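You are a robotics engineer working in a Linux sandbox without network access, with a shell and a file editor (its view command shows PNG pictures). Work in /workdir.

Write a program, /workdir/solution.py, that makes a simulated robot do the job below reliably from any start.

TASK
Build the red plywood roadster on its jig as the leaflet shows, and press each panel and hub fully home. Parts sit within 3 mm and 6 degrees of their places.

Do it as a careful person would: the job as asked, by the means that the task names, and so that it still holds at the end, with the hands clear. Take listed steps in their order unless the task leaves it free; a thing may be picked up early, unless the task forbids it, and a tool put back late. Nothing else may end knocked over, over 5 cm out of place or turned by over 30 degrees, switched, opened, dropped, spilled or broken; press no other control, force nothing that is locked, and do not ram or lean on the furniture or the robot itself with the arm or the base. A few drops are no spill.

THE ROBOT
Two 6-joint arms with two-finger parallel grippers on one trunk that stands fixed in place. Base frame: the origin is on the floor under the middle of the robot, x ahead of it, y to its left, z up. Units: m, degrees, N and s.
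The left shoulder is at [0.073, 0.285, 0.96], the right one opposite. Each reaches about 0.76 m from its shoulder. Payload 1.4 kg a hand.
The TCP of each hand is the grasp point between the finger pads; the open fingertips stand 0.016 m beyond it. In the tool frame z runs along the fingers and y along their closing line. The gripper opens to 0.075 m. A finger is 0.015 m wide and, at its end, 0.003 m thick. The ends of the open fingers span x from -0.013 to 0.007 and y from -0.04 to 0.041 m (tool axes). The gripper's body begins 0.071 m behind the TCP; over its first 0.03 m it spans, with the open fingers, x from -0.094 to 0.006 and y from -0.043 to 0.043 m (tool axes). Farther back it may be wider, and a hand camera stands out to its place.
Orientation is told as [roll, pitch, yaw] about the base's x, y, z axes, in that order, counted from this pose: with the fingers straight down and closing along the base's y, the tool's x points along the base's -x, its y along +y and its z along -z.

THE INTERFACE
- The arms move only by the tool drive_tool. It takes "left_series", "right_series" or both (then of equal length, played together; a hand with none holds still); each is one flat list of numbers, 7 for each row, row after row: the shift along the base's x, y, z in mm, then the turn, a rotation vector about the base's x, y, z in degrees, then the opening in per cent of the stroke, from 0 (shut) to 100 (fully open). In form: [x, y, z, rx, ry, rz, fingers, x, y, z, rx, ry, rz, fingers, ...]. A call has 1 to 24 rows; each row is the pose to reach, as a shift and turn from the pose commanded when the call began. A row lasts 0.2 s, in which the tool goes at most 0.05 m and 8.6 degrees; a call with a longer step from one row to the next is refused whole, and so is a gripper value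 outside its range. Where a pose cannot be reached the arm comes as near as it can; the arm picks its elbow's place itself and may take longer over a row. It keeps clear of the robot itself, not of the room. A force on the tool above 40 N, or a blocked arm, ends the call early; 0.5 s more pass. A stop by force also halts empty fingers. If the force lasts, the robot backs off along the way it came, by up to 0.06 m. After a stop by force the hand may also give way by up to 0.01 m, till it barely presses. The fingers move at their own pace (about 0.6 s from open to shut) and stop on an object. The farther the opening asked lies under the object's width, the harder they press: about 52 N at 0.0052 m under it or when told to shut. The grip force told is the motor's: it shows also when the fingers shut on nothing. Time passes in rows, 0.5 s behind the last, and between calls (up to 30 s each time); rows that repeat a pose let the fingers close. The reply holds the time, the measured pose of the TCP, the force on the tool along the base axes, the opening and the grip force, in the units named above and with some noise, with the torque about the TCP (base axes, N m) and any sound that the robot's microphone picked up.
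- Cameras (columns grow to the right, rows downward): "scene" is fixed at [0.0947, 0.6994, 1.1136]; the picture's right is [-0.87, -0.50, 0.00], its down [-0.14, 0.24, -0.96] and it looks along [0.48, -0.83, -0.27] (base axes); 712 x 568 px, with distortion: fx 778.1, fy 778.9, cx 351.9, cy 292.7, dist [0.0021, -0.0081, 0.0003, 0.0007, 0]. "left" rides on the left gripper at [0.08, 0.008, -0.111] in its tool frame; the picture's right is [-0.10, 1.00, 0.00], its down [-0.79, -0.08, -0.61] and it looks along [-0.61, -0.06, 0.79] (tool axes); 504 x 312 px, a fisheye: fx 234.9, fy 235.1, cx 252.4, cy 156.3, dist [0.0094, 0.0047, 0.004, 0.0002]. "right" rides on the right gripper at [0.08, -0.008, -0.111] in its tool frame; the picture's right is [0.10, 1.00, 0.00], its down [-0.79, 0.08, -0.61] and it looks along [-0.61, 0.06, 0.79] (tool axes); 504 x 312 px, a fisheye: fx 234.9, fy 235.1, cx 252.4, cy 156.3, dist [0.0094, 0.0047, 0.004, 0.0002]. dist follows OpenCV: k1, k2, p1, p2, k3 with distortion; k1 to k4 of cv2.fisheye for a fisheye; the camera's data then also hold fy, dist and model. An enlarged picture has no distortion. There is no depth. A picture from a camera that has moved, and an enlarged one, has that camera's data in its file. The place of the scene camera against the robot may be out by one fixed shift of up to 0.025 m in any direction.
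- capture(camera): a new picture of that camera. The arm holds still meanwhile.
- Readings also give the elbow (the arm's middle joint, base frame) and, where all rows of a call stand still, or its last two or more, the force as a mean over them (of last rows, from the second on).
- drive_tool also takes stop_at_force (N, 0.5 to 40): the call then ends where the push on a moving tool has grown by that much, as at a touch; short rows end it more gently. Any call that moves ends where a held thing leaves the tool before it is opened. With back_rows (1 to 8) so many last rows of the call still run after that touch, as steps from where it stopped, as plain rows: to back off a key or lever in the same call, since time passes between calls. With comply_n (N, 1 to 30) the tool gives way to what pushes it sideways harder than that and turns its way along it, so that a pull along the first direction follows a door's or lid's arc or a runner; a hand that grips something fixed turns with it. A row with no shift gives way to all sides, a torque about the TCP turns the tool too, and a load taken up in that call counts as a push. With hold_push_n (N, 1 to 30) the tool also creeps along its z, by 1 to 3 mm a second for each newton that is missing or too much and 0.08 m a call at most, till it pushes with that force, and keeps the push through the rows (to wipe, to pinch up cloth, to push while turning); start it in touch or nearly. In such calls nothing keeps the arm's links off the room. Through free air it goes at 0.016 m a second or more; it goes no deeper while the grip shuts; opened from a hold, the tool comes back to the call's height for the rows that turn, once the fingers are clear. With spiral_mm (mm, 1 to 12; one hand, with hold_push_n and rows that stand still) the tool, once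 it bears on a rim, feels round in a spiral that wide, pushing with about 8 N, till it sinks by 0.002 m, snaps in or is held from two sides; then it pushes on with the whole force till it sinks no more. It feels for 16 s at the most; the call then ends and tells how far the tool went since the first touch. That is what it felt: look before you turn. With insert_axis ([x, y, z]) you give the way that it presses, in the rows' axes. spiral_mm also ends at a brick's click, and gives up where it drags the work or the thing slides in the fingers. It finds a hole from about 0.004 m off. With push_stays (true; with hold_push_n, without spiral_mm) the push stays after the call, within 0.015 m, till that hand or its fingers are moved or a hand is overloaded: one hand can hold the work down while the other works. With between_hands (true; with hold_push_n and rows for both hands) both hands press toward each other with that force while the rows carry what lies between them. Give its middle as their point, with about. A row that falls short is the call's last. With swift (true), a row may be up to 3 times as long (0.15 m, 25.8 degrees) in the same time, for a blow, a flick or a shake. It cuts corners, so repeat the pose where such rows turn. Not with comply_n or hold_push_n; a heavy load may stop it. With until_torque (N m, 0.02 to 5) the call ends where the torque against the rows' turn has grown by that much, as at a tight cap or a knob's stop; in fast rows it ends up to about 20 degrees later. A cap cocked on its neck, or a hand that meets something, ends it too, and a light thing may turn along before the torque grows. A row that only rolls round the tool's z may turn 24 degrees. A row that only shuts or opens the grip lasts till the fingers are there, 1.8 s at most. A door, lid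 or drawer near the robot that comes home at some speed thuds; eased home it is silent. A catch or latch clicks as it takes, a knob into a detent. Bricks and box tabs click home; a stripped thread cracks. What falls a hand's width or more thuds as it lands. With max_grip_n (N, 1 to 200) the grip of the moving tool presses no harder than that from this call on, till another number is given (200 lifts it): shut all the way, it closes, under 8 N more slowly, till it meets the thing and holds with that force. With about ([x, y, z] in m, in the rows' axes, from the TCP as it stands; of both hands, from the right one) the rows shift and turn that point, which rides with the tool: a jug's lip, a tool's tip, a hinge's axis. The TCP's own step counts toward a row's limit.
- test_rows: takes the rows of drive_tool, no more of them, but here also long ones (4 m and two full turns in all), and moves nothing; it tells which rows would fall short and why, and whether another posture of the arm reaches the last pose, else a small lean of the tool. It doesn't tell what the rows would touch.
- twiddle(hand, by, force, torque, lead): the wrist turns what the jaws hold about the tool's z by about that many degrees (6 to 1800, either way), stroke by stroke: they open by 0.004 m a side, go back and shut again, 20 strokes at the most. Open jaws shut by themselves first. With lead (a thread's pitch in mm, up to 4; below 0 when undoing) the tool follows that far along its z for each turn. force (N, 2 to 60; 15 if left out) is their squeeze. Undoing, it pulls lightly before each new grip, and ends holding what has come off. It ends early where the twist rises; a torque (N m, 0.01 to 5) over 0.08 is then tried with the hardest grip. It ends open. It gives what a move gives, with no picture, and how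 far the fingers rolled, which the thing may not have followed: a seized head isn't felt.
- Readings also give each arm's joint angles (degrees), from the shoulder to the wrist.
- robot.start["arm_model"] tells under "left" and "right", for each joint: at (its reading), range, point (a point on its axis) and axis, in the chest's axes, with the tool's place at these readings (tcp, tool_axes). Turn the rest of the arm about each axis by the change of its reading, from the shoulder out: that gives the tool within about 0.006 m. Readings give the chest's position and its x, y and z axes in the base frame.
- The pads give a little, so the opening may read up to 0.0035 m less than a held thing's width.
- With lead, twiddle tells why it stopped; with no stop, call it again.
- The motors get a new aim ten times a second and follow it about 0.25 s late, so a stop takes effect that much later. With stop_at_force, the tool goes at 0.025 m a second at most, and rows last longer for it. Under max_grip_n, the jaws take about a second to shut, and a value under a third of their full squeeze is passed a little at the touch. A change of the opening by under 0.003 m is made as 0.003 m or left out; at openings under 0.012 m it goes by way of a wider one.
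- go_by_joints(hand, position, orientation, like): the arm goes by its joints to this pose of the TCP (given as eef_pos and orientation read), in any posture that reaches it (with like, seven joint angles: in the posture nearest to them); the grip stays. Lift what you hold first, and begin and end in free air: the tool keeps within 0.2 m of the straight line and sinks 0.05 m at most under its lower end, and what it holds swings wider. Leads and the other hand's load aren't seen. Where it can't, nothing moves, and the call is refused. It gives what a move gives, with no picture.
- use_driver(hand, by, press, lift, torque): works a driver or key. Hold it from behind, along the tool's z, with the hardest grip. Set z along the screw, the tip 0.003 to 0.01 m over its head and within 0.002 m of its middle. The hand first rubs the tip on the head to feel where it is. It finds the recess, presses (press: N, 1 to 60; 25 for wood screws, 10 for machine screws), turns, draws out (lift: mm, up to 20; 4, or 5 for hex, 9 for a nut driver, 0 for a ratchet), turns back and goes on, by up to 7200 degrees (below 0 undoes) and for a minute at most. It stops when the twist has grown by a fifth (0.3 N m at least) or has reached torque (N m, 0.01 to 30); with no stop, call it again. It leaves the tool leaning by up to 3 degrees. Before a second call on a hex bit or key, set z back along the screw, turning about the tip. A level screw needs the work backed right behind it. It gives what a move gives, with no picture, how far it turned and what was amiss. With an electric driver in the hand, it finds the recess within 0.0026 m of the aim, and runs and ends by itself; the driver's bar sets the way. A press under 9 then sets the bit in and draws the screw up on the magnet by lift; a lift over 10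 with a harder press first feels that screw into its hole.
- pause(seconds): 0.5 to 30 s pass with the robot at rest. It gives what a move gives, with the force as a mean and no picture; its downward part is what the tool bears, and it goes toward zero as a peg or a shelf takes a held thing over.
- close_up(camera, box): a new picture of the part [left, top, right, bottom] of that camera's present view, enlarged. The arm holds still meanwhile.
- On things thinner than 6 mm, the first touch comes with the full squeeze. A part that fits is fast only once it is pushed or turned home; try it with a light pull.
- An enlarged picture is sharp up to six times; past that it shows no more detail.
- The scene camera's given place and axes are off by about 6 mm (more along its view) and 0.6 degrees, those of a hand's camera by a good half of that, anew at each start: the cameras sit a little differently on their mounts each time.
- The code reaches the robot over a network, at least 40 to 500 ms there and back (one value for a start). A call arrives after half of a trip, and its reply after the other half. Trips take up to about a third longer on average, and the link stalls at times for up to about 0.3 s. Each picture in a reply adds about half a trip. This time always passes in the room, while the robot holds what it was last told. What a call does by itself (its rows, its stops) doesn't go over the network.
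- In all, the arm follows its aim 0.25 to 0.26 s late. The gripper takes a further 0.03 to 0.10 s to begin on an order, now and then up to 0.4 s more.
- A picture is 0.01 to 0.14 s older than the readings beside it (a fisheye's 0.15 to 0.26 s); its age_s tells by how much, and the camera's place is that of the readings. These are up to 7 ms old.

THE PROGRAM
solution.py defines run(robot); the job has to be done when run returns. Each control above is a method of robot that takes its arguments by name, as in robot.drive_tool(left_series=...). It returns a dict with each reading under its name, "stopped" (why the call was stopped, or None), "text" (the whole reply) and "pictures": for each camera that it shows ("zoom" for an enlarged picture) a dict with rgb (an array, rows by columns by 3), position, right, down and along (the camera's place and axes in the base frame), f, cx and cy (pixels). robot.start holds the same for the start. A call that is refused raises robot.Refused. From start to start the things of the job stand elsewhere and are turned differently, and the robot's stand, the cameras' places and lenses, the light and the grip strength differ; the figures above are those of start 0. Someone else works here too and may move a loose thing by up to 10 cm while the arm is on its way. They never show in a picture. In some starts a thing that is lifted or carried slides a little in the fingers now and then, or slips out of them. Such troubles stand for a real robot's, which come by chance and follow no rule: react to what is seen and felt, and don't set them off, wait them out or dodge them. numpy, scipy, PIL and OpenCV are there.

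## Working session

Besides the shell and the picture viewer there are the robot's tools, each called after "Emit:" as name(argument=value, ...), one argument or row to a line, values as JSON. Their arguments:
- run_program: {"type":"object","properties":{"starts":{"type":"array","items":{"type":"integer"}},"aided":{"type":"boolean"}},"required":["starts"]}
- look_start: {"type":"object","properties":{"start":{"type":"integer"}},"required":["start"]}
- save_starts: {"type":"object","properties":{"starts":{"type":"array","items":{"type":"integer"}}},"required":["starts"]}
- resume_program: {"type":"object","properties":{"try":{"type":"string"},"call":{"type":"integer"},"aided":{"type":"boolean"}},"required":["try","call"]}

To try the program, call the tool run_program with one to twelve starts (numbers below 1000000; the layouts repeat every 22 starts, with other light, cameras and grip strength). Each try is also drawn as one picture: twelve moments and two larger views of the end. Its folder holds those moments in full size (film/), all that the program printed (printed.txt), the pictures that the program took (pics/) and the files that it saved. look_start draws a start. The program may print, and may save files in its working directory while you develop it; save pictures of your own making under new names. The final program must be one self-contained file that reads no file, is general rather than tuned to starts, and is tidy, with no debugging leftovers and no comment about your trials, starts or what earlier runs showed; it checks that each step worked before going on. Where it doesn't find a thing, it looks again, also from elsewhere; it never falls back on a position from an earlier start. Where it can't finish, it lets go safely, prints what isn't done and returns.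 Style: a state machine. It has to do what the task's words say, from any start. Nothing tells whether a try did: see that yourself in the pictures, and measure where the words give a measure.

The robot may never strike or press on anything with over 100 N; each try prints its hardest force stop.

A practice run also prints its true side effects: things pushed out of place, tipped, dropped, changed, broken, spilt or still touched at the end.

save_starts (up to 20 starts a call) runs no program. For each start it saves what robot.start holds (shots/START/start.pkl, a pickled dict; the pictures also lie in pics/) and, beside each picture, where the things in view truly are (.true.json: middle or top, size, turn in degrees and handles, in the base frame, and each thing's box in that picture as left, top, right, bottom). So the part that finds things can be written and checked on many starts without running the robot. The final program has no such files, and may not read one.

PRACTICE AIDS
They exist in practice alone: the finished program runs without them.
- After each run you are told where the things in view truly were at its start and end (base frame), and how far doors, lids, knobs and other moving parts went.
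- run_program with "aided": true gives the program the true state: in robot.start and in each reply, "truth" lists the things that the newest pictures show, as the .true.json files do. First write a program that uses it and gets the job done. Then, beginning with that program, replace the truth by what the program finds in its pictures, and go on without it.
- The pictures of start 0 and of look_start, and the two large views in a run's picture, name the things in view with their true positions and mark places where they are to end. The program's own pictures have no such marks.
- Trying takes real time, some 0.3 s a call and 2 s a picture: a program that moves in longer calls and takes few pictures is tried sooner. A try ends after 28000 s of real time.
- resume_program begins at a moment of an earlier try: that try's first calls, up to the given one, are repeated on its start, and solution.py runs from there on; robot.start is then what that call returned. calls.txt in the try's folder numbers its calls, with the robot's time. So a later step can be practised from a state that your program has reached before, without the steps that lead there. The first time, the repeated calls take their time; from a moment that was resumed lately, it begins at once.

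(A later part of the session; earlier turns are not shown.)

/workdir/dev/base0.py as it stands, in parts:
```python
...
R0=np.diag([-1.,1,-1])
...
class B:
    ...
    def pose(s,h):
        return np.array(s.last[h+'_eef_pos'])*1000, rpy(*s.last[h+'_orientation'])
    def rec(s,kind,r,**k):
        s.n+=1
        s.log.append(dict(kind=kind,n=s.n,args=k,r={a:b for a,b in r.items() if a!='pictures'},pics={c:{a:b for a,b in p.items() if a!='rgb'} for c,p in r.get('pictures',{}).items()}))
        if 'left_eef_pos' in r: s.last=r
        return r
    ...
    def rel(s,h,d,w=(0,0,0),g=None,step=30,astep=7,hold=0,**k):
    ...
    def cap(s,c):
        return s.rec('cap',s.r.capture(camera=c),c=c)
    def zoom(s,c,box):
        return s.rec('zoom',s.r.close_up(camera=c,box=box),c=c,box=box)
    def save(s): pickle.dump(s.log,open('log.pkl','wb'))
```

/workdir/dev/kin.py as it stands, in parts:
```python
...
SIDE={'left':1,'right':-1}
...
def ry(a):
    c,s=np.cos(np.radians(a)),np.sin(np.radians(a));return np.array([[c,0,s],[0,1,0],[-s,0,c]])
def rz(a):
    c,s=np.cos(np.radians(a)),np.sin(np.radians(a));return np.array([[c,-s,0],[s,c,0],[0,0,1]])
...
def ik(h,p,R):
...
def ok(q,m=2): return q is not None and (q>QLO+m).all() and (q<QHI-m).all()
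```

```bash
cd /workdir
cat > dev/e4.py <<'EOF'
CAM={'left':np.array([80,8,-111.]),'right':np.array([80,-8,-111.])}
def eul(R): return list(Rot.from_matrix(R@R0.T).as_euler('xyz',degrees=True))
def viewpose(h,tgt,dist,elev,az,off=20):
    R=rz(az)@ry(-(90-elev-(37.6-off)))@R0
    d=rz(az)@np.array([np.cos(np.radians(elev)),0,-np.sin(np.radians(elev))])
    return np.array(tgt)-dist*d-R@CAM[h],R
def go(b,h,p,R):
    q=ik(h,p,R)
    if not ok(q): print('unreachable',h,p,q);return False
    try: b.rec('go',b.r.go_by_joints(hand=h,position=list(p/1000),orientation=eul(R)))
    except b.r.Refused as e: print('refused',e);return False
    return True
def fish(c,P):
    v=np.array(P)-c['position']*1000;x,y,z=v@c['right'],v@c['down'],v@c['along']
    r=np.hypot(x,y);t=np.arctan2(r,z);return c['cx']+c['f']*t*x/r,c['cy']+c['f']*t*y/r
def shot(b,h,tgts,w=60):
    c=b.cap(h)['pictures'][h]
    for t in tgts:
        u,v=fish(c,t);u=np.clip(u,w,504-w);v=np.clip(v,w,312-w)
        b.zoom(h,[u-w,v-w,u+w,v+w])
def run(robot):
    b=B(robot)
    b.rel('left',[0,0,0],g=0,hold=3);b.rel('right',[0,0,0],g=0,hold=3)
    V=[('left',[450,-20,780],200,75,-30,[[400,-20,780],[460,-20,780],[520,-10,780],[580,0,780]],50),
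       ('left',[480,-10,780],230,50,-70,[[390,-20,780],[450,-20,780],[520,-10,780],[590,0,780]],45),
       ('left',[440,200,780],200,45,0,[[410,250,780],[403,150,780],[490,190,800]],60),
       ('left',[600,190,770],280,35,15,[[605,100,770],[590,160,770],[575,220,770],[555,280,770]],42),
       ('right',[400,-270,770],180,45,0,[[416,-230,775],[374,-246,760],[374,-366,760],[416,-320,775]],45),
       ('right',[543,-265,757],200,65,5,[[543,-265,757],[678,-229,757]],60),
       ('right',[678,-229,757],260,50,5,[[678,-229,757]],45),
       ('right',[480,-10,780],230,50,70,[[390,-20,780],[450,-20,780],[520,-10,780],[590,0,780]],45),
       ]
    last='left'
    for h,t,dist,el,az,ts,w in V:
        if h!=last: go(b,last,np.array([300,300*SIDE[last],970.]),R0)
        last=h
        p,R=viewpose(h,t,dist,el,az);print(b.n,h,p.round())
        if go(b,h,p,R): shot(b,h,ts,w)
    b.save()
EOF
cat dev/base0.py dev/kin.py dev/e4.py > solution.py; python3 -c "
exec(open('solution.py').read())
for h,t,dist,el,az in [('left',[450,-20,780],200,75,-30),('left',[480,-10,780],230,50,-70),('left',[440,200,780],200,45,0),('left',[600,190,770],280,35,15),('right',[400,-270,770],180,45,0),('right',[543,-265,757],200,65,5),('right',[678,-229,757],260,50,5),('right',[480,-10,780],230,50,70)]:
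    p,R=viewpose(h,t,dist,el,az);print(p.round(),(p+R@CAM[h]).round(),ik(h,p,R))
"
```

```text
[466. -38. 859.] [405.   6. 973.] None
[462.  17. 884.] [429. 129. 956.] [ 33.60182508  42.7187924   67.67881164  51.24856078  76.9309832
 -34.27789896]
[421. 192. 860.] [299. 200. 921.] [ 18.47648804  14.70442603 117.81625465  21.29912312  98.38618149
  16.52319067]
[507. 157. 891.] [378. 131. 931.] [ 22.69739078  26.73638294  96.14231815  25.9491492  111.80228502
  31.54724558]
[ 395. -262.  836.] [ 273. -270.  897.] [  7.28240682   9.58124507 130.9707653   12.2371467   93.3442444
   6.47279759]
[ 551. -256.  838.] [ 459. -272.  938.] [5.08564244e+00 6.23091507e+01 4.15028956e+01 6.87879619e+01
 9.00110304e+01 8.49291394e-02]
[ 627. -225.  884.] [ 512. -244.  956.] None
[462. -37. 884.] [ 429. -149.  956.] [ 31.53630435  40.07094789  72.13203475  49.91055371  76.288516
 -36.29583527]
```

```bash
cd /workdir && sed -i "s/\[450,-20,780\],200,75,-30/[440,-10,780],200,65,-20/; s/260,50,5/290,40,5/" dev/e4.py && cat dev/base0.py dev/kin.py dev/e4.py > solution.py && cat > dev/mont.py <<'EOF'
import sys,cv2,numpy as np,glob
def mont(files,cols=3,out='/workdir/pics/a.png',sc=1):
    ims=[]
    for f in files:
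        im=cv2.imread(f) if isinstance(f,str) else f.copy()
        if isinstance(f,str): cv2.putText(im,f.split('/')[-1][:-4],(3,14),0,.5,(0,255,255),1)
        ims.append(im)
    H=max(i.shape[0] for i in ims);W=max(i.shape[1] for i in ims)
    ims=[cv2.copyMakeBorder(i,0,H-i.shape[0],0,W-i.shape[1],0) for i in ims]
    while len(ims)%cols: ims.append(ims[0]*0)
    g=np.vstack([np.hstack(ims[i:i+cols]) for i in range(0,len(ims),cols)])
    if sc!=1: g=cv2.resize(g,None,fx=sc,fy=sc,interpolation=cv2.INTER_AREA if sc<1 else cv2.INTER_CUBIC)
    cv2.imwrite(out,g)
if __name__=='__main__':
    run=glob.glob('/workdir/runs/%03d_*'%int(sys.argv[1]))[0]
    fs=[f for n in sys.argv[4:] for f in sorted(glob.glob(run+'/pics/%03d_*.png'%int(n)))]
    mont(fs,int(sys.argv[2]),sc=float(sys.argv[3]))
EOF
```

```text
(no output)
```

Emit:
run_program(
  starts=[0],
)

```text
start 0: the program ran to its end; ended at 24 s after 45 calls; force stops 0; side effects: none; picture: runs/007_start0/film.png
truly, at the start (base frame, m): black road wheel middle [0.416, -0.23, 0.775], turned -89.0 degrees; black road wheel middle [0.417, -0.32, 0.775], turned -89.0 degrees; black road wheel middle [0.458, -0.229, 0.775], turned -89.0 degrees; black road wheel middle [0.459, -0.319, 0.775], turned -89.0 degrees; red body side middle [0.579, 0.184, 0.767], turned -164.0 degrees; red body side middle [0.619, 0.196, 0.767], turned -164.0 degrees; black radiator middle [0.416, 0.25, 0.775], turned -98.0 degrees; red tailboard middle [0.403, 0.151, 0.775], turned -98.0 degrees; pale cross wall middle [0.454, 0.244, 0.775], turned -98.0 degrees; pale cross wall middle [0.44, 0.145, 0.775], turned -98.0 degrees; big windscreen middle [0.491, 0.189, 0.791], turned -98.0 degrees; striped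 engine cover middle [0.678, -0.229, 0.757], turned -111.0 degrees; red rear deck middle [0.543, -0.265, 0.757], turned -67.0 degrees; pale hub middle [0.374, -0.186, 0.76], turned 91.0 degrees; pale hub middle [0.374, -0.246, 0.76], turned 91.0 degrees; pale hub middle [0.375, -0.306, 0.76], turned 91.0 degrees
truly, at the end (base frame, m): black road wheel middle [0.416, -0.23, 0.775], turned -89.0 degrees; black road wheel middle [0.417, -0.32, 0.775], turned -89.0 degrees; black road wheel middle [0.458, -0.229, 0.775], turned -89.0 degrees; black road wheel middle [0.459, -0.319, 0.775], turned -89.0 degrees; red body side middle [0.579, 0.184, 0.767], turned -164.0 degrees; red body side middle [0.619, 0.196, 0.767], turned -164.0 degrees; black radiator middle [0.416, 0.25, 0.775], turned -98.0 degrees; red tailboard middle [0.403, 0.151, 0.775], turned -98.0 degrees; pale cross wall middle [0.454, 0.244, 0.775], turned -98.0 degrees; pale cross wall middle [0.44, 0.145, 0.775], turned -98.0 degrees; big windscreen middle [0.491, 0.189, 0.791], turned -98.0 degrees; striped engine cover middle [0.678, -0.229, 0.757], turned -111.0 degrees; red rear deck middle [0.543, -0.265, 0.757], turned -67.0 degrees; pale hub middle [0.374, -0.186, 0.76], turned 91.0 degrees; pale hub middle [0.374, -0.246, 0.76], turned 91.0 degrees; pale hub middle [0.375, -0.306, 0.76], turned 91.0 degrees
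2 left [446. -21. 861.]
8 left [462.  17. 884.]
14 left [421. 192. 860.]
19 left [507. 157. 891.]
26 right [ 395. -262.  836.]
32 right [ 551. -256.  838.]
36 right [ 583. -229.  893.]
39 right [462. -37. 884.]
```

```bash
cd /workdir && ls runs/007*/pics | grep png | tr '\n' ' '; python3 dev/mont.py 7 4 1 5 6 7 8 11 12 13 14
```

```text
000_left.png 000_right.png 000_scene.png 005_left.png 006_zoom.png 007_zoom.png 008_zoom.png 009_zoom.png 011_left.png 012_zoom.png 013_zoom.png 014_zoom.png 015_zoom.png 018_left.png 019_zoom.png 020_zoom.png 021_zoom.png 023_left.png 024_zoom.png 025_zoom.png 026_zoom.png 027_zoom.png 031_right.png 032_zoom.png 033_zoom.png 034_zoom.png 035_zoom.png 037_right.png 038_zoom.png 039_zoom.png 042_right.png 043_zoom.png 045_right.png 046_zoom.png 047_zoom.png 048_zoom.png 049_zoom.png 
```

View /workdir/pics/a.png

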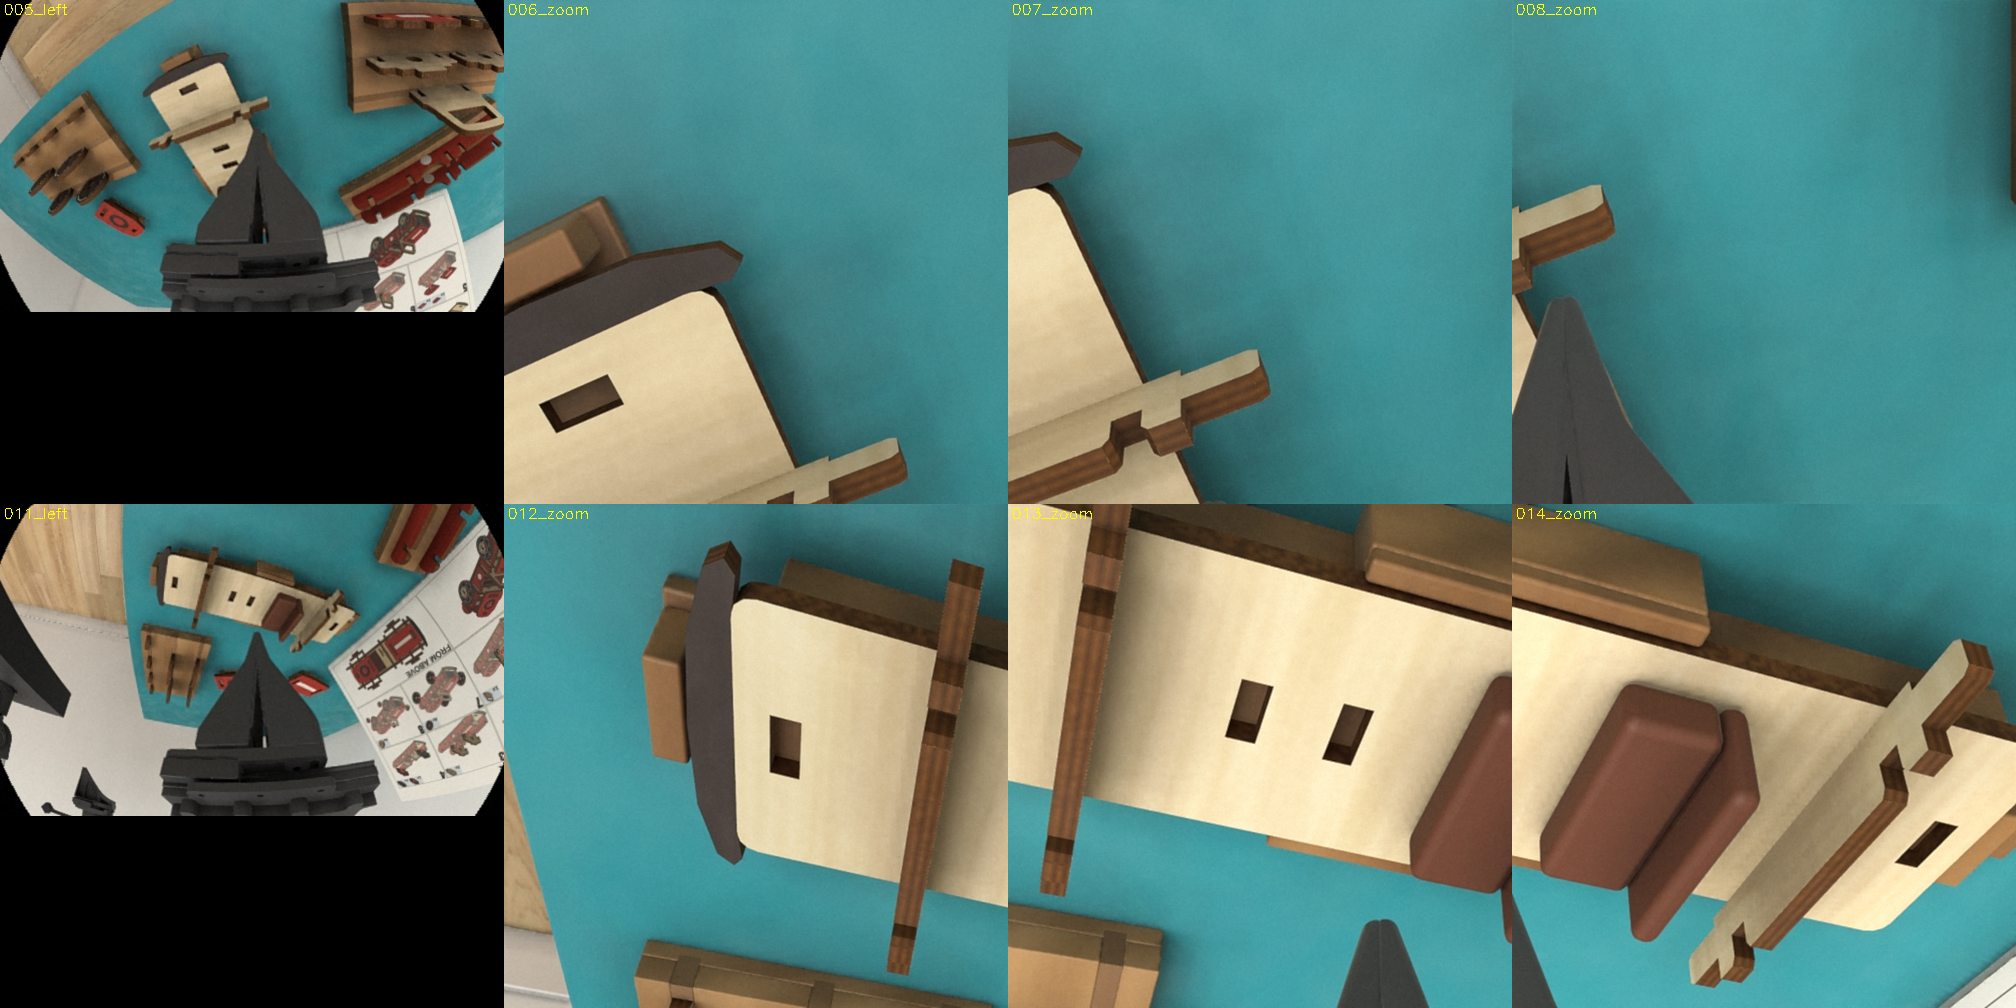

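```bash
cd /workdir && python3 dev/mont.py 7 4 1 19 20 21 24 25 26 27 32 33 38 43 47
```

```text
(no output)
```

View /workdir/pics/a.png

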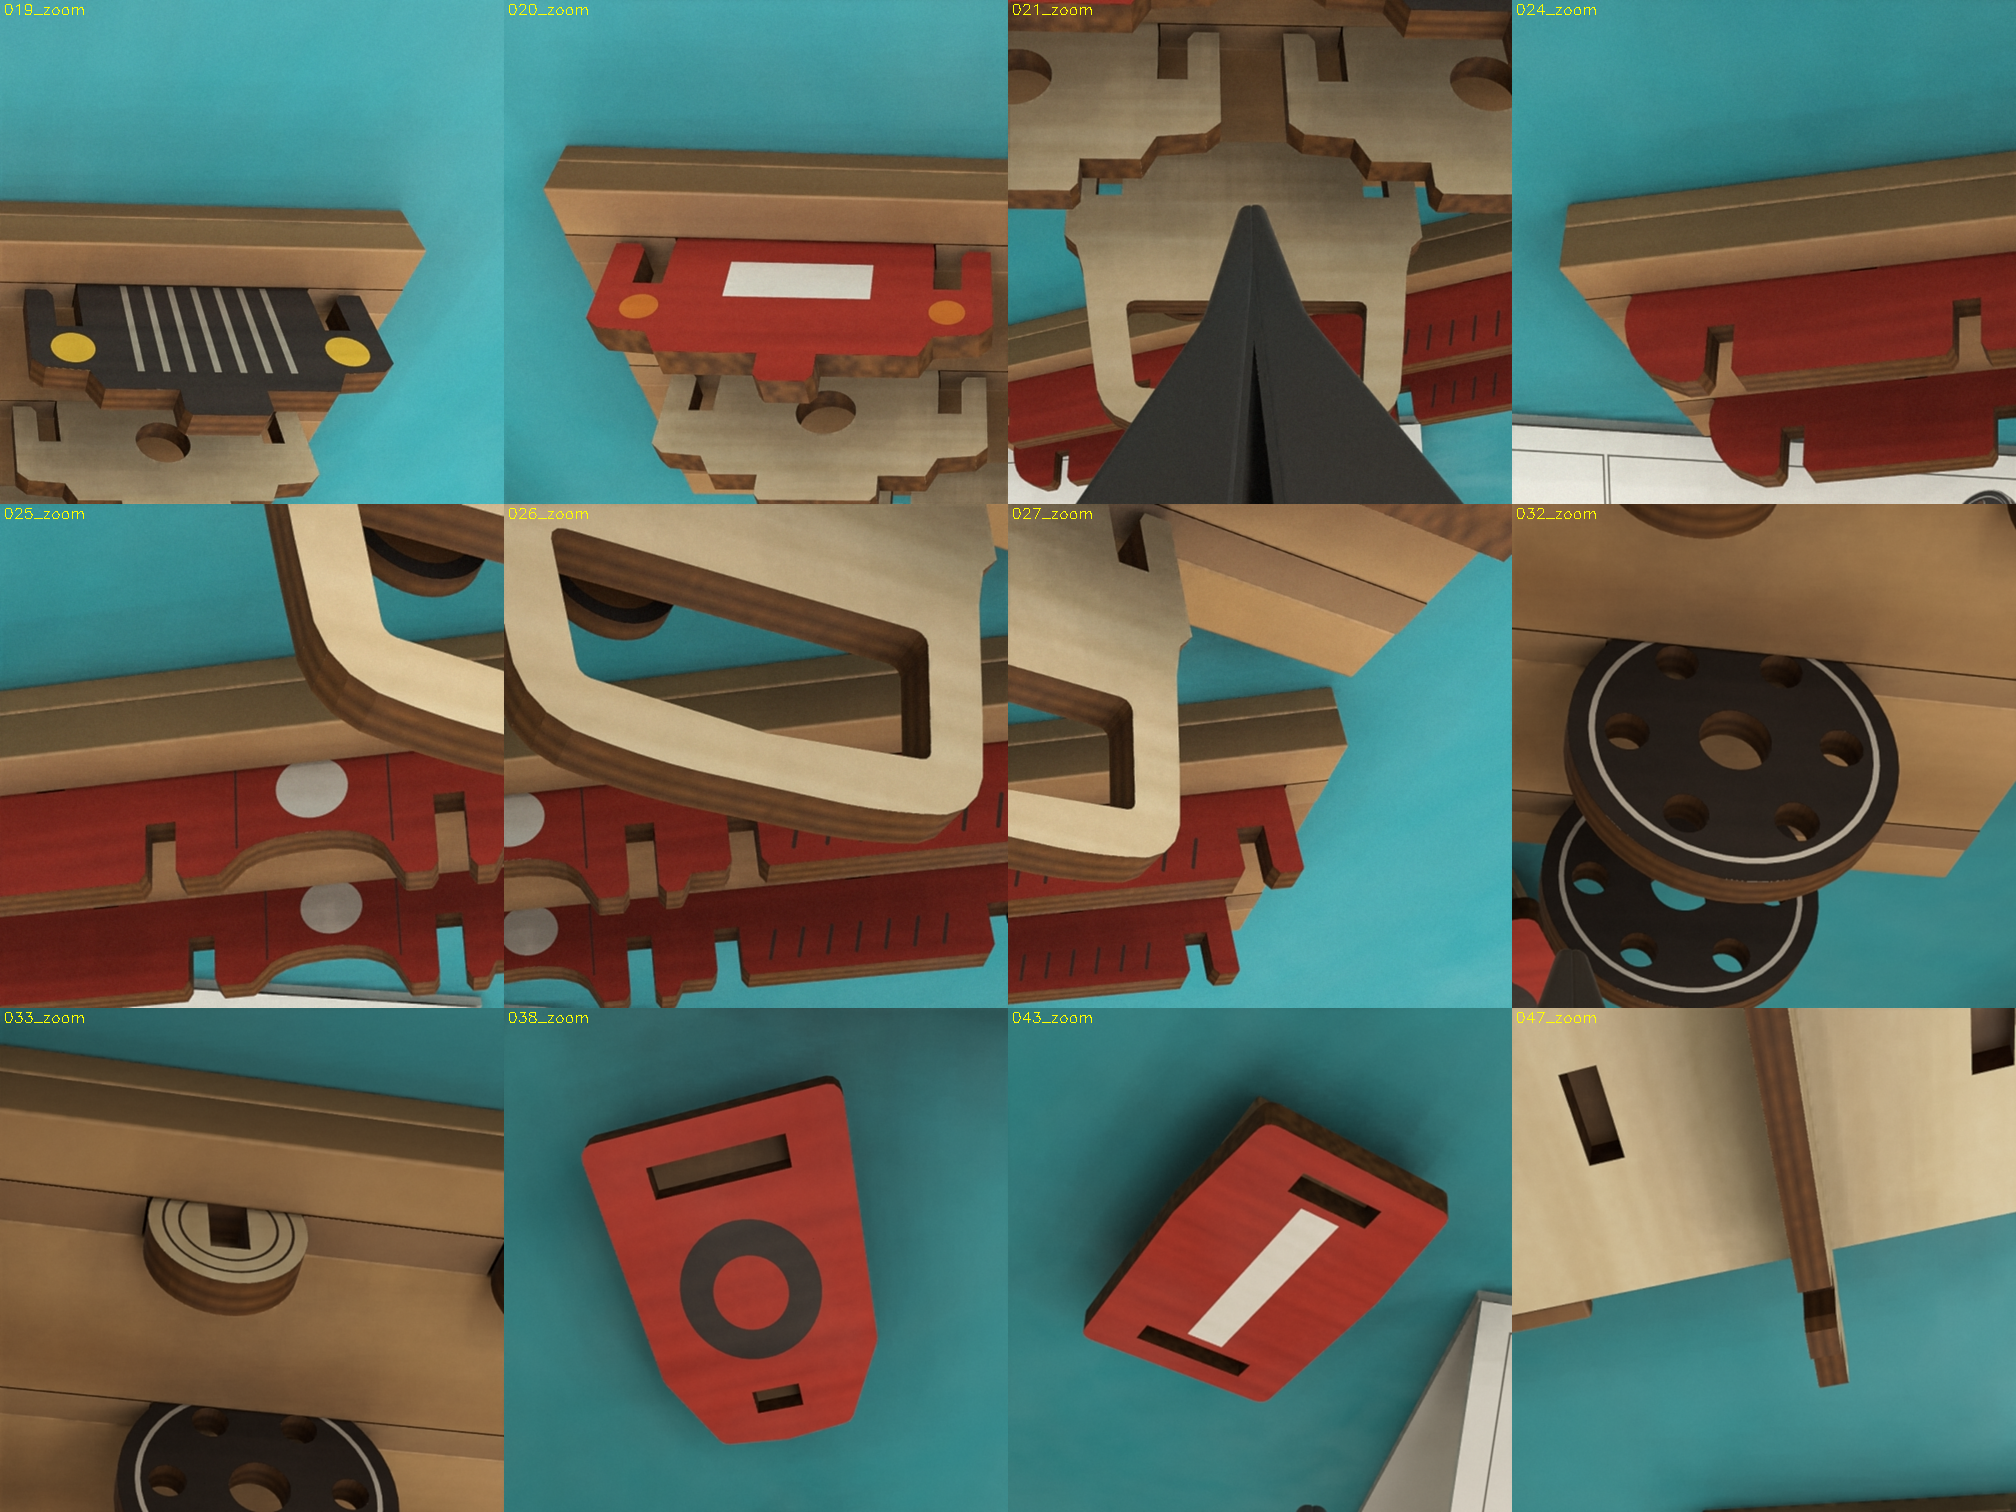

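```bash
cd /workdir && sed -n '1,/^def run/p' dev/e4.py | head -n -1 > dev/base1.py && cat > dev/e5.py <<'EOF'
def pin(c,P):
    v=np.array(P)-c['position']*1000;x,y,z=v@c['right'],v@c['down'],v@c['along']
    return c['cx']+c['f']*x/z,c['cy']+c['f']*y/z
def run(robot):
    b=B(robot)
    sc=robot.start['pictures']['scene']
    go(b,'right',np.array([300,-330,970.]),R0)
    P=np.array([330,200,930.])
    for yaw,g in ((30,0),(-60,0),(-60,100),(30,100)):
        R=rz(yaw)@R0
        go(b,'left',P,R)
        r=b.rel('left',[0,0,0],g=g,hold=4)
        p,R=b.pose('left')
        for t,w in (([-20,0,-80],200),([-10,0,-10],60)):
            u,v=pin(sc,p+R@t);print(u,v)
            u=np.clip(u,w*1.25,712-w*1.25);v=np.clip(v,w,568-w)
            b.zoom('scene',[u-w*1.25,v-w,u+w*1.25,v+w])
    b.save()
EOF
cat dev/base0.py dev/kin.py dev/base1.py dev/e5.py > solution.py
```

```text
(no output)
```

Emit:
run_program(
  starts=[0],
)

```text
start 0: the program ran to its end; ended at 15 s after 17 calls; force stops 0; side effects: none; picture: runs/008_start0/film.png
truly, at the start (base frame, m): black road wheel middle [0.416, -0.23, 0.775], turned -89.0 degrees; black road wheel middle [0.417, -0.32, 0.775], turned -89.0 degrees; black road wheel middle [0.458, -0.229, 0.775], turned -89.0 degrees; black road wheel middle [0.459, -0.319, 0.775], turned -89.0 degrees; red body side middle [0.579, 0.184, 0.767], turned -164.0 degrees; red body side middle [0.619, 0.196, 0.767], turned -164.0 degrees; black radiator middle [0.416, 0.25, 0.775], turned -98.0 degrees; red tailboard middle [0.403, 0.151, 0.775], turned -98.0 degrees; pale cross wall middle [0.454, 0.244, 0.775], turned -98.0 degrees; pale cross wall middle [0.44, 0.145, 0.775], turned -98.0 degrees; big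 windscreen middle [0.491, 0.189, 0.791], turned -98.0 degrees; striped engine cover middle [0.678, -0.229, 0.757], turned -111.0 degrees; red rear deck middle [0.543, -0.265, 0.757], turned -67.0 degrees; pale hub middle [0.374, -0.186, 0.76], turned 91.0 degrees; pale hub middle [0.374, -0.246, 0.76], turned 91.0 degrees; pale hub middle [0.375, -0.306, 0.76], turned 91.0 degrees
truly, at the end (base frame, m): black road wheel middle [0.416, -0.23, 0.775], turned -89.0 degrees; black road wheel middle [0.417, -0.32, 0.775], turned -89.0 degrees; black road wheel middle [0.458, -0.229, 0.775], turned -89.0 degrees; black road wheel middle [0.459, -0.319, 0.775], turned -89.0 degrees; red body side middle [0.579, 0.184, 0.767], turned -164.0 degrees; red body side middle [0.619, 0.196, 0.767], turned -164.0 degrees; black radiator middle [0.416, 0.25, 0.775], turned -98.0 degrees; red tailboard middle [0.403, 0.151, 0.775], turned -98.0 degrees; pale cross wall middle [0.454, 0.244, 0.775], turned -98.0 degrees; pale cross wall middle [0.44, 0.145, 0.775], turned -98.0 degrees; big windscreen middle [0.491, 0.189, 0.791], turned -98.0 degrees; striped engine cover middle [0.678, -0.229, 0.757], turned -111.0 degrees; red rear deck middle [0.543, -0.265, 0.757], turned -67.0 degrees; pale hub middle [0.374, -0.186, 0.76], turned 91.0 degrees; pale hub middle [0.374, -0.246, 0.76], turned 91.0 degrees; pale hub middle [0.375, -0.306, 0.76], turned 91.0 degrees
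383.99195844082925 228.36164890516602
397.78044349772506 322.0034324283324
413.9670322618859 223.65591023389322
414.35793827925636 318.6668589708565
414.0255820246115 223.6340827748582
414.4157093955566 318.63166576651093
385.76002752446385 228.29603332796364
399.5621909728087 321.8687609669503
```

```bash
cd /workdir && ls runs/008*/pics | grep png | tr '\n' ' '; cat runs/008*/printed.txt; python3 dev/mont.py 8 3 0.9 $(seq 1 30)
```

```text
000_left.png 000_right.png 000_scene.png 004_zoom.png 005_zoom.png 009_zoom.png 010_zoom.png 014_zoom.png 015_zoom.png 018_zoom.png 019_zoom.png 383.99195844082925 228.36164890516602
397.78044349772506 322.0034324283324
413.9670322618859 223.65591023389322
414.35793827925636 318.6668589708565
414.0255820246115 223.6340827748582
414.4157093955566 318.63166576651093
385.76002752446385 228.29603332796364
399.5621909728087 321.8687609669503
```

View /workdir/pics/a.png

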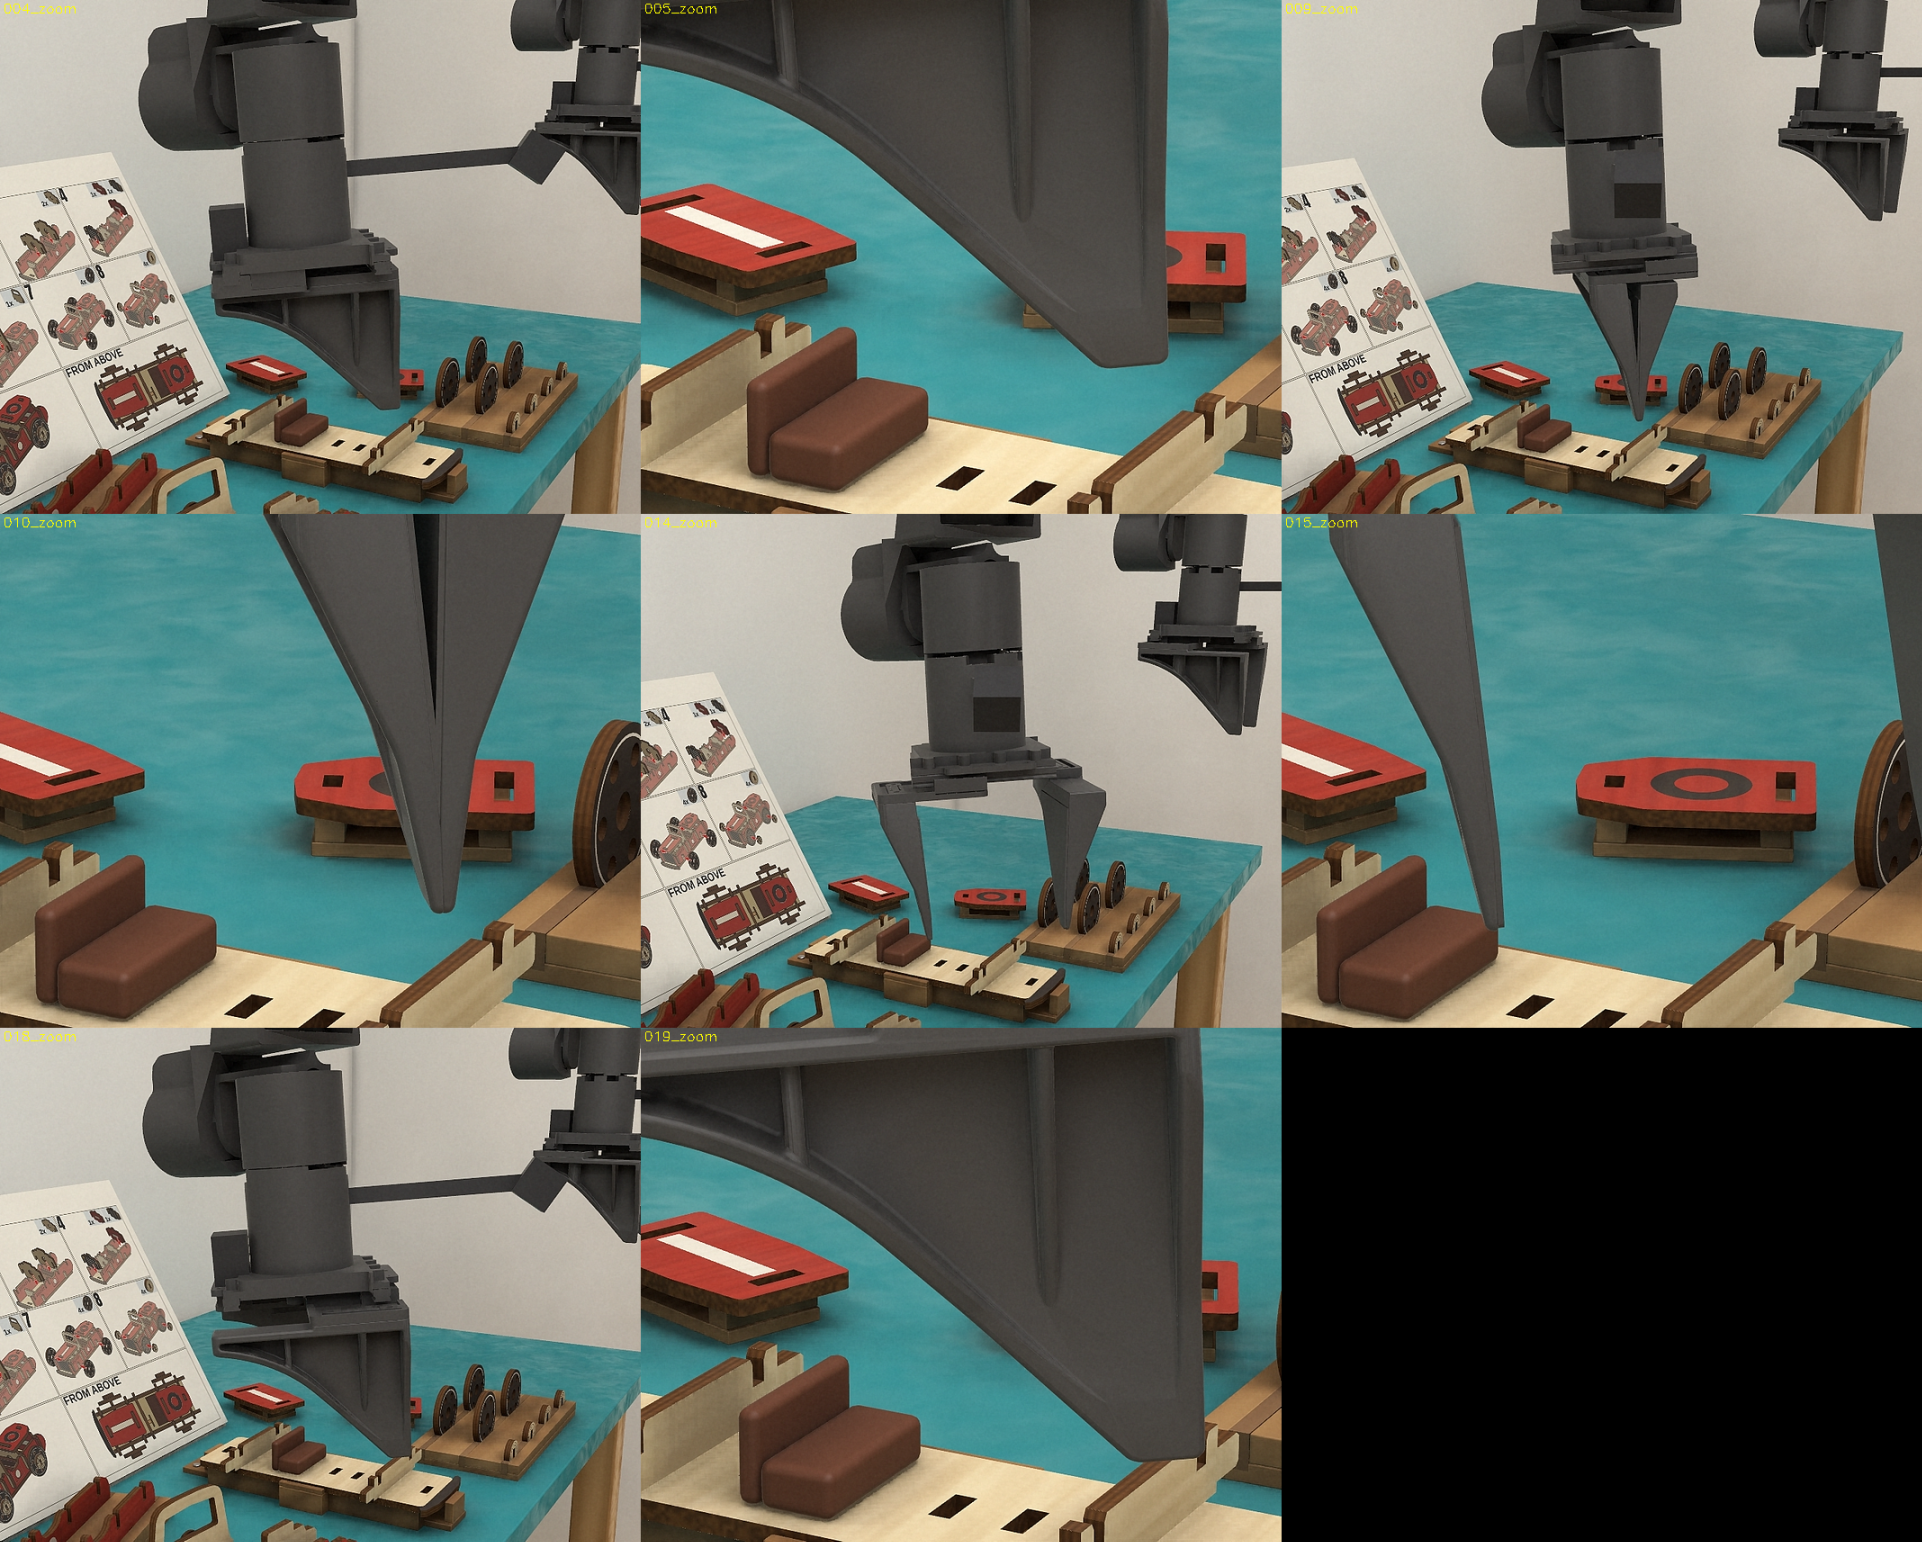

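```bash
cd /workdir/dev && cat > tools.py <<'EOF'
import json,glob,pickle,cv2,numpy as np
from kin import *
from mont import mont
np.set_printoptions(precision=2,suppress=True,linewidth=170)
def rundir(n): return glob.glob('/workdir/runs/%03d_*'%n)[0]
def load(run,n):
    f=glob.glob(rundir(run)+'/pics/%03d_*.png'%n)[0]
    c=json.load(open(f[:-4]+'.json'))
    for k in ('position','right','down','along'): c[k]=np.array(c[k])
    c['rgb']=cv2.imread(f)[:,:,::-1].copy()
    return c
def pose4(R=np.eye(3),p=(0,0,0)):
    T=np.eye(4);T[:3,:3]=R;T[:3,3]=p;return T
def campose(c):
    U,_,Vt=np.linalg.svd(np.array([c['right'],c['down'],c['along']]).T)
    return pose4(U@Vt,c['position']*1000)
def rect(c,M,ur,vr,s=6,grid=5,gain=1.0):
    """M: plane frame in camera frame (u=x, v=y)"""
    u=np.arange(ur[0],ur[1],1/s)+.5/s;v=np.arange(vr[1],vr[0],-1/s)-.5/s
    U,V=np.meshgrid(u,v);P=U[...,None]*M[:3,0]+V[...,None]*M[:3,1]+M[:3,3]
    x=c['cx']+c['f']*P[...,0]/P[...,2];y=c['cy']+c['f']*P[...,1]/P[...,2]
    im=cv2.remap(c['rgb'][:,:,::-1],x.astype('f4'),y.astype('f4'),cv2.INTER_CUBIC)
    im=np.clip(255*(im/255.)**(1/gain),0,255).astype('u1')
    if grid:
        ov=im.copy()
        for a in range(int(np.ceil(ur[0]/grid))*grid,int(ur[1])+1,grid):
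            X=int(round((a-ur[0])*s));cv2.line(ov,(X,0),(X,im.shape[0]),(255,255,255) if a%(2*grid) else (0,255,255),1)
        for a in range(int(np.ceil(vr[0]/grid))*grid,int(vr[1])+1,grid):
            Y=int(round((vr[1]-a)*s));cv2.line(ov,(0,Y),(im.shape[1],Y),(255,255,255) if a%(2*grid) else (0,255,255),1)
        im=cv2.addWeighted(im,.7,ov,.3,0)
        for a in range(int(np.ceil(ur[0]/grid/2))*grid*2,int(ur[1])+1,grid*2): cv2.putText(im,str(a),(int((a-ur[0])*s)-8,12),0,.4,(255,255,0),1)
        for a in range(int(np.ceil(vr[0]/grid/2))*grid*2,int(vr[1])+1,grid*2): cv2.putText(im,str(a),(0,int((vr[1]-a)*s)+4),0,.4,(255,255,0),1)
    return im
EOF
cat > t1.py <<'EOF'
from tools import *
log=pickle.load(open(rundir(8)+'/log.pkl','rb'))
R0=np.diag([-1.,1,-1])
P=[]
for l in log:
    if l['kind']=='drive': P.append(pose4(Rot.from_euler('xyz',l['r']['left_orientation'],degrees=True).as_matrix()@R0,np.array(l['r']['left_eef_pos'])*1000))
XZ=pose4(np.array([[1,0,0],[0,0,-1],[0,-1,0]]).T);YZ=pose4(np.array([[0,1,0],[0,0,-1],[-1,0,0]]).T,[6,0,0])
I=np.linalg.inv
ims=[rect(load(8,4),I(campose(load(8,4)))@P[0]@XZ,(-130,110),(-30,230),3,10,1.5),rect(load(8,5),I(campose(load(8,5)))@P[0]@XZ,(-60,20),(-25,60),9,5,1.5),
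rect(load(8,14),I(campose(load(8,14)))@P[2]@YZ,(-100,100),(-30,230),3,10,1.5),rect(load(8,10),I(campose(load(8,10)))@P[1]@YZ,(-35,35),(-25,60),9,5,1.5)]
mont(ims,2)
EOF
python3 t1.py
```

```text
(no output)
```

View /workdir/pics/a.png

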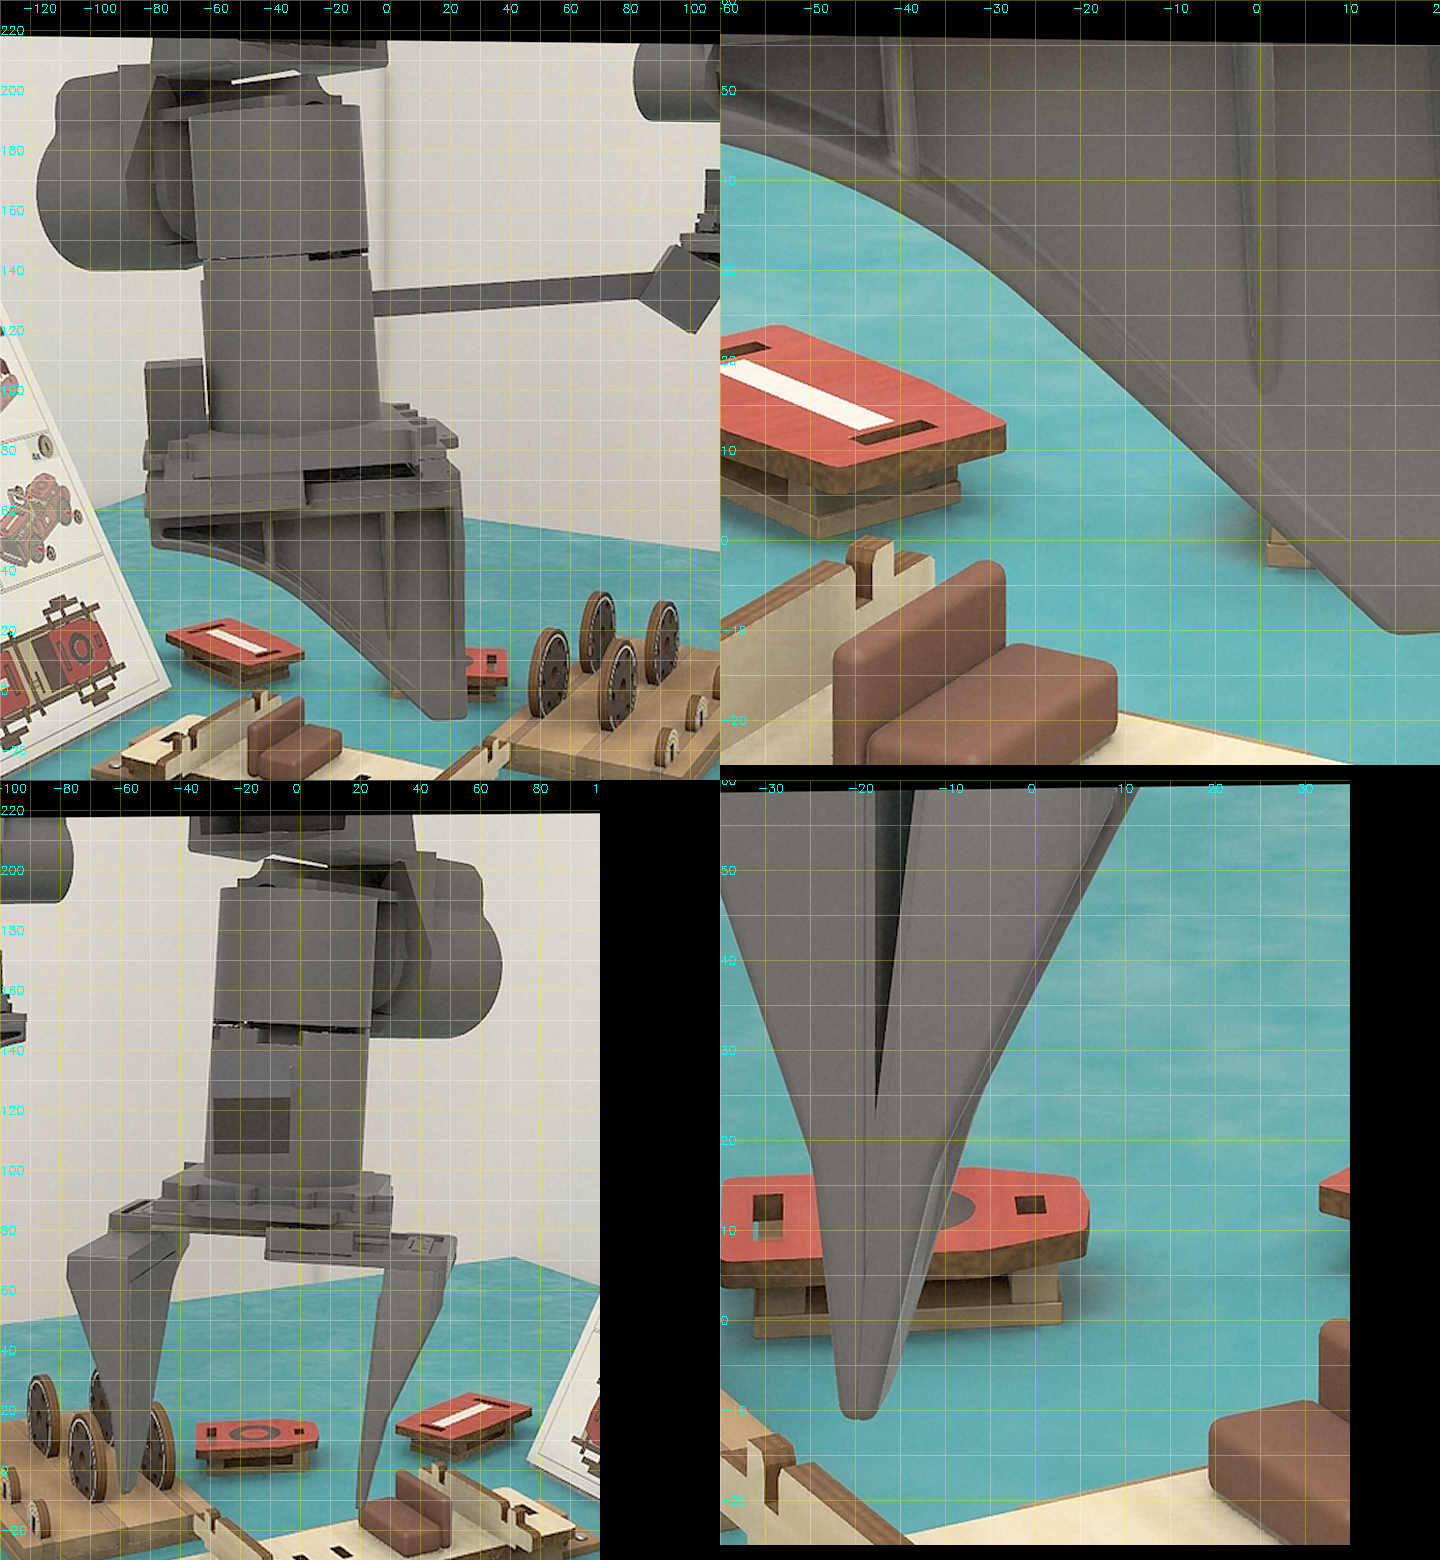

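```bash
cd /workdir/dev && cat > t2.py <<'EOF'
from tools import *
I=np.linalg.inv
def face(c,yaw,off):  # plane with u along yaw direction, v up
    u=np.array([np.cos(np.radians(yaw)),np.sin(np.radians(yaw)),0]);v=np.array([0,0,1.]);n=np.cross(u,v)
    return pose4(np.array([u,v,n]).T,np.array([c[0],c[1],747.])+off*n)
ims=[]
c=load(3,14)
for ce,h in (((416,250),70),((403,151),70),((454,244),70),((491,189),100)):
    ims.append(rect(c,I(campose(c))@face(ce,-98,3 if h==70 else 8),(-50,60),(-5,95),8,5,1.2))
mont(ims,2)
c=load(3,13)
im=rect(c,I(campose(c))@face((579,184),-74,3),(-130,150),(-10,55),7,5,1.5)
cv2.imwrite('/workdir/pics/b.png',im)
EOF
python3 t2.py
```

```text
(no output)
```

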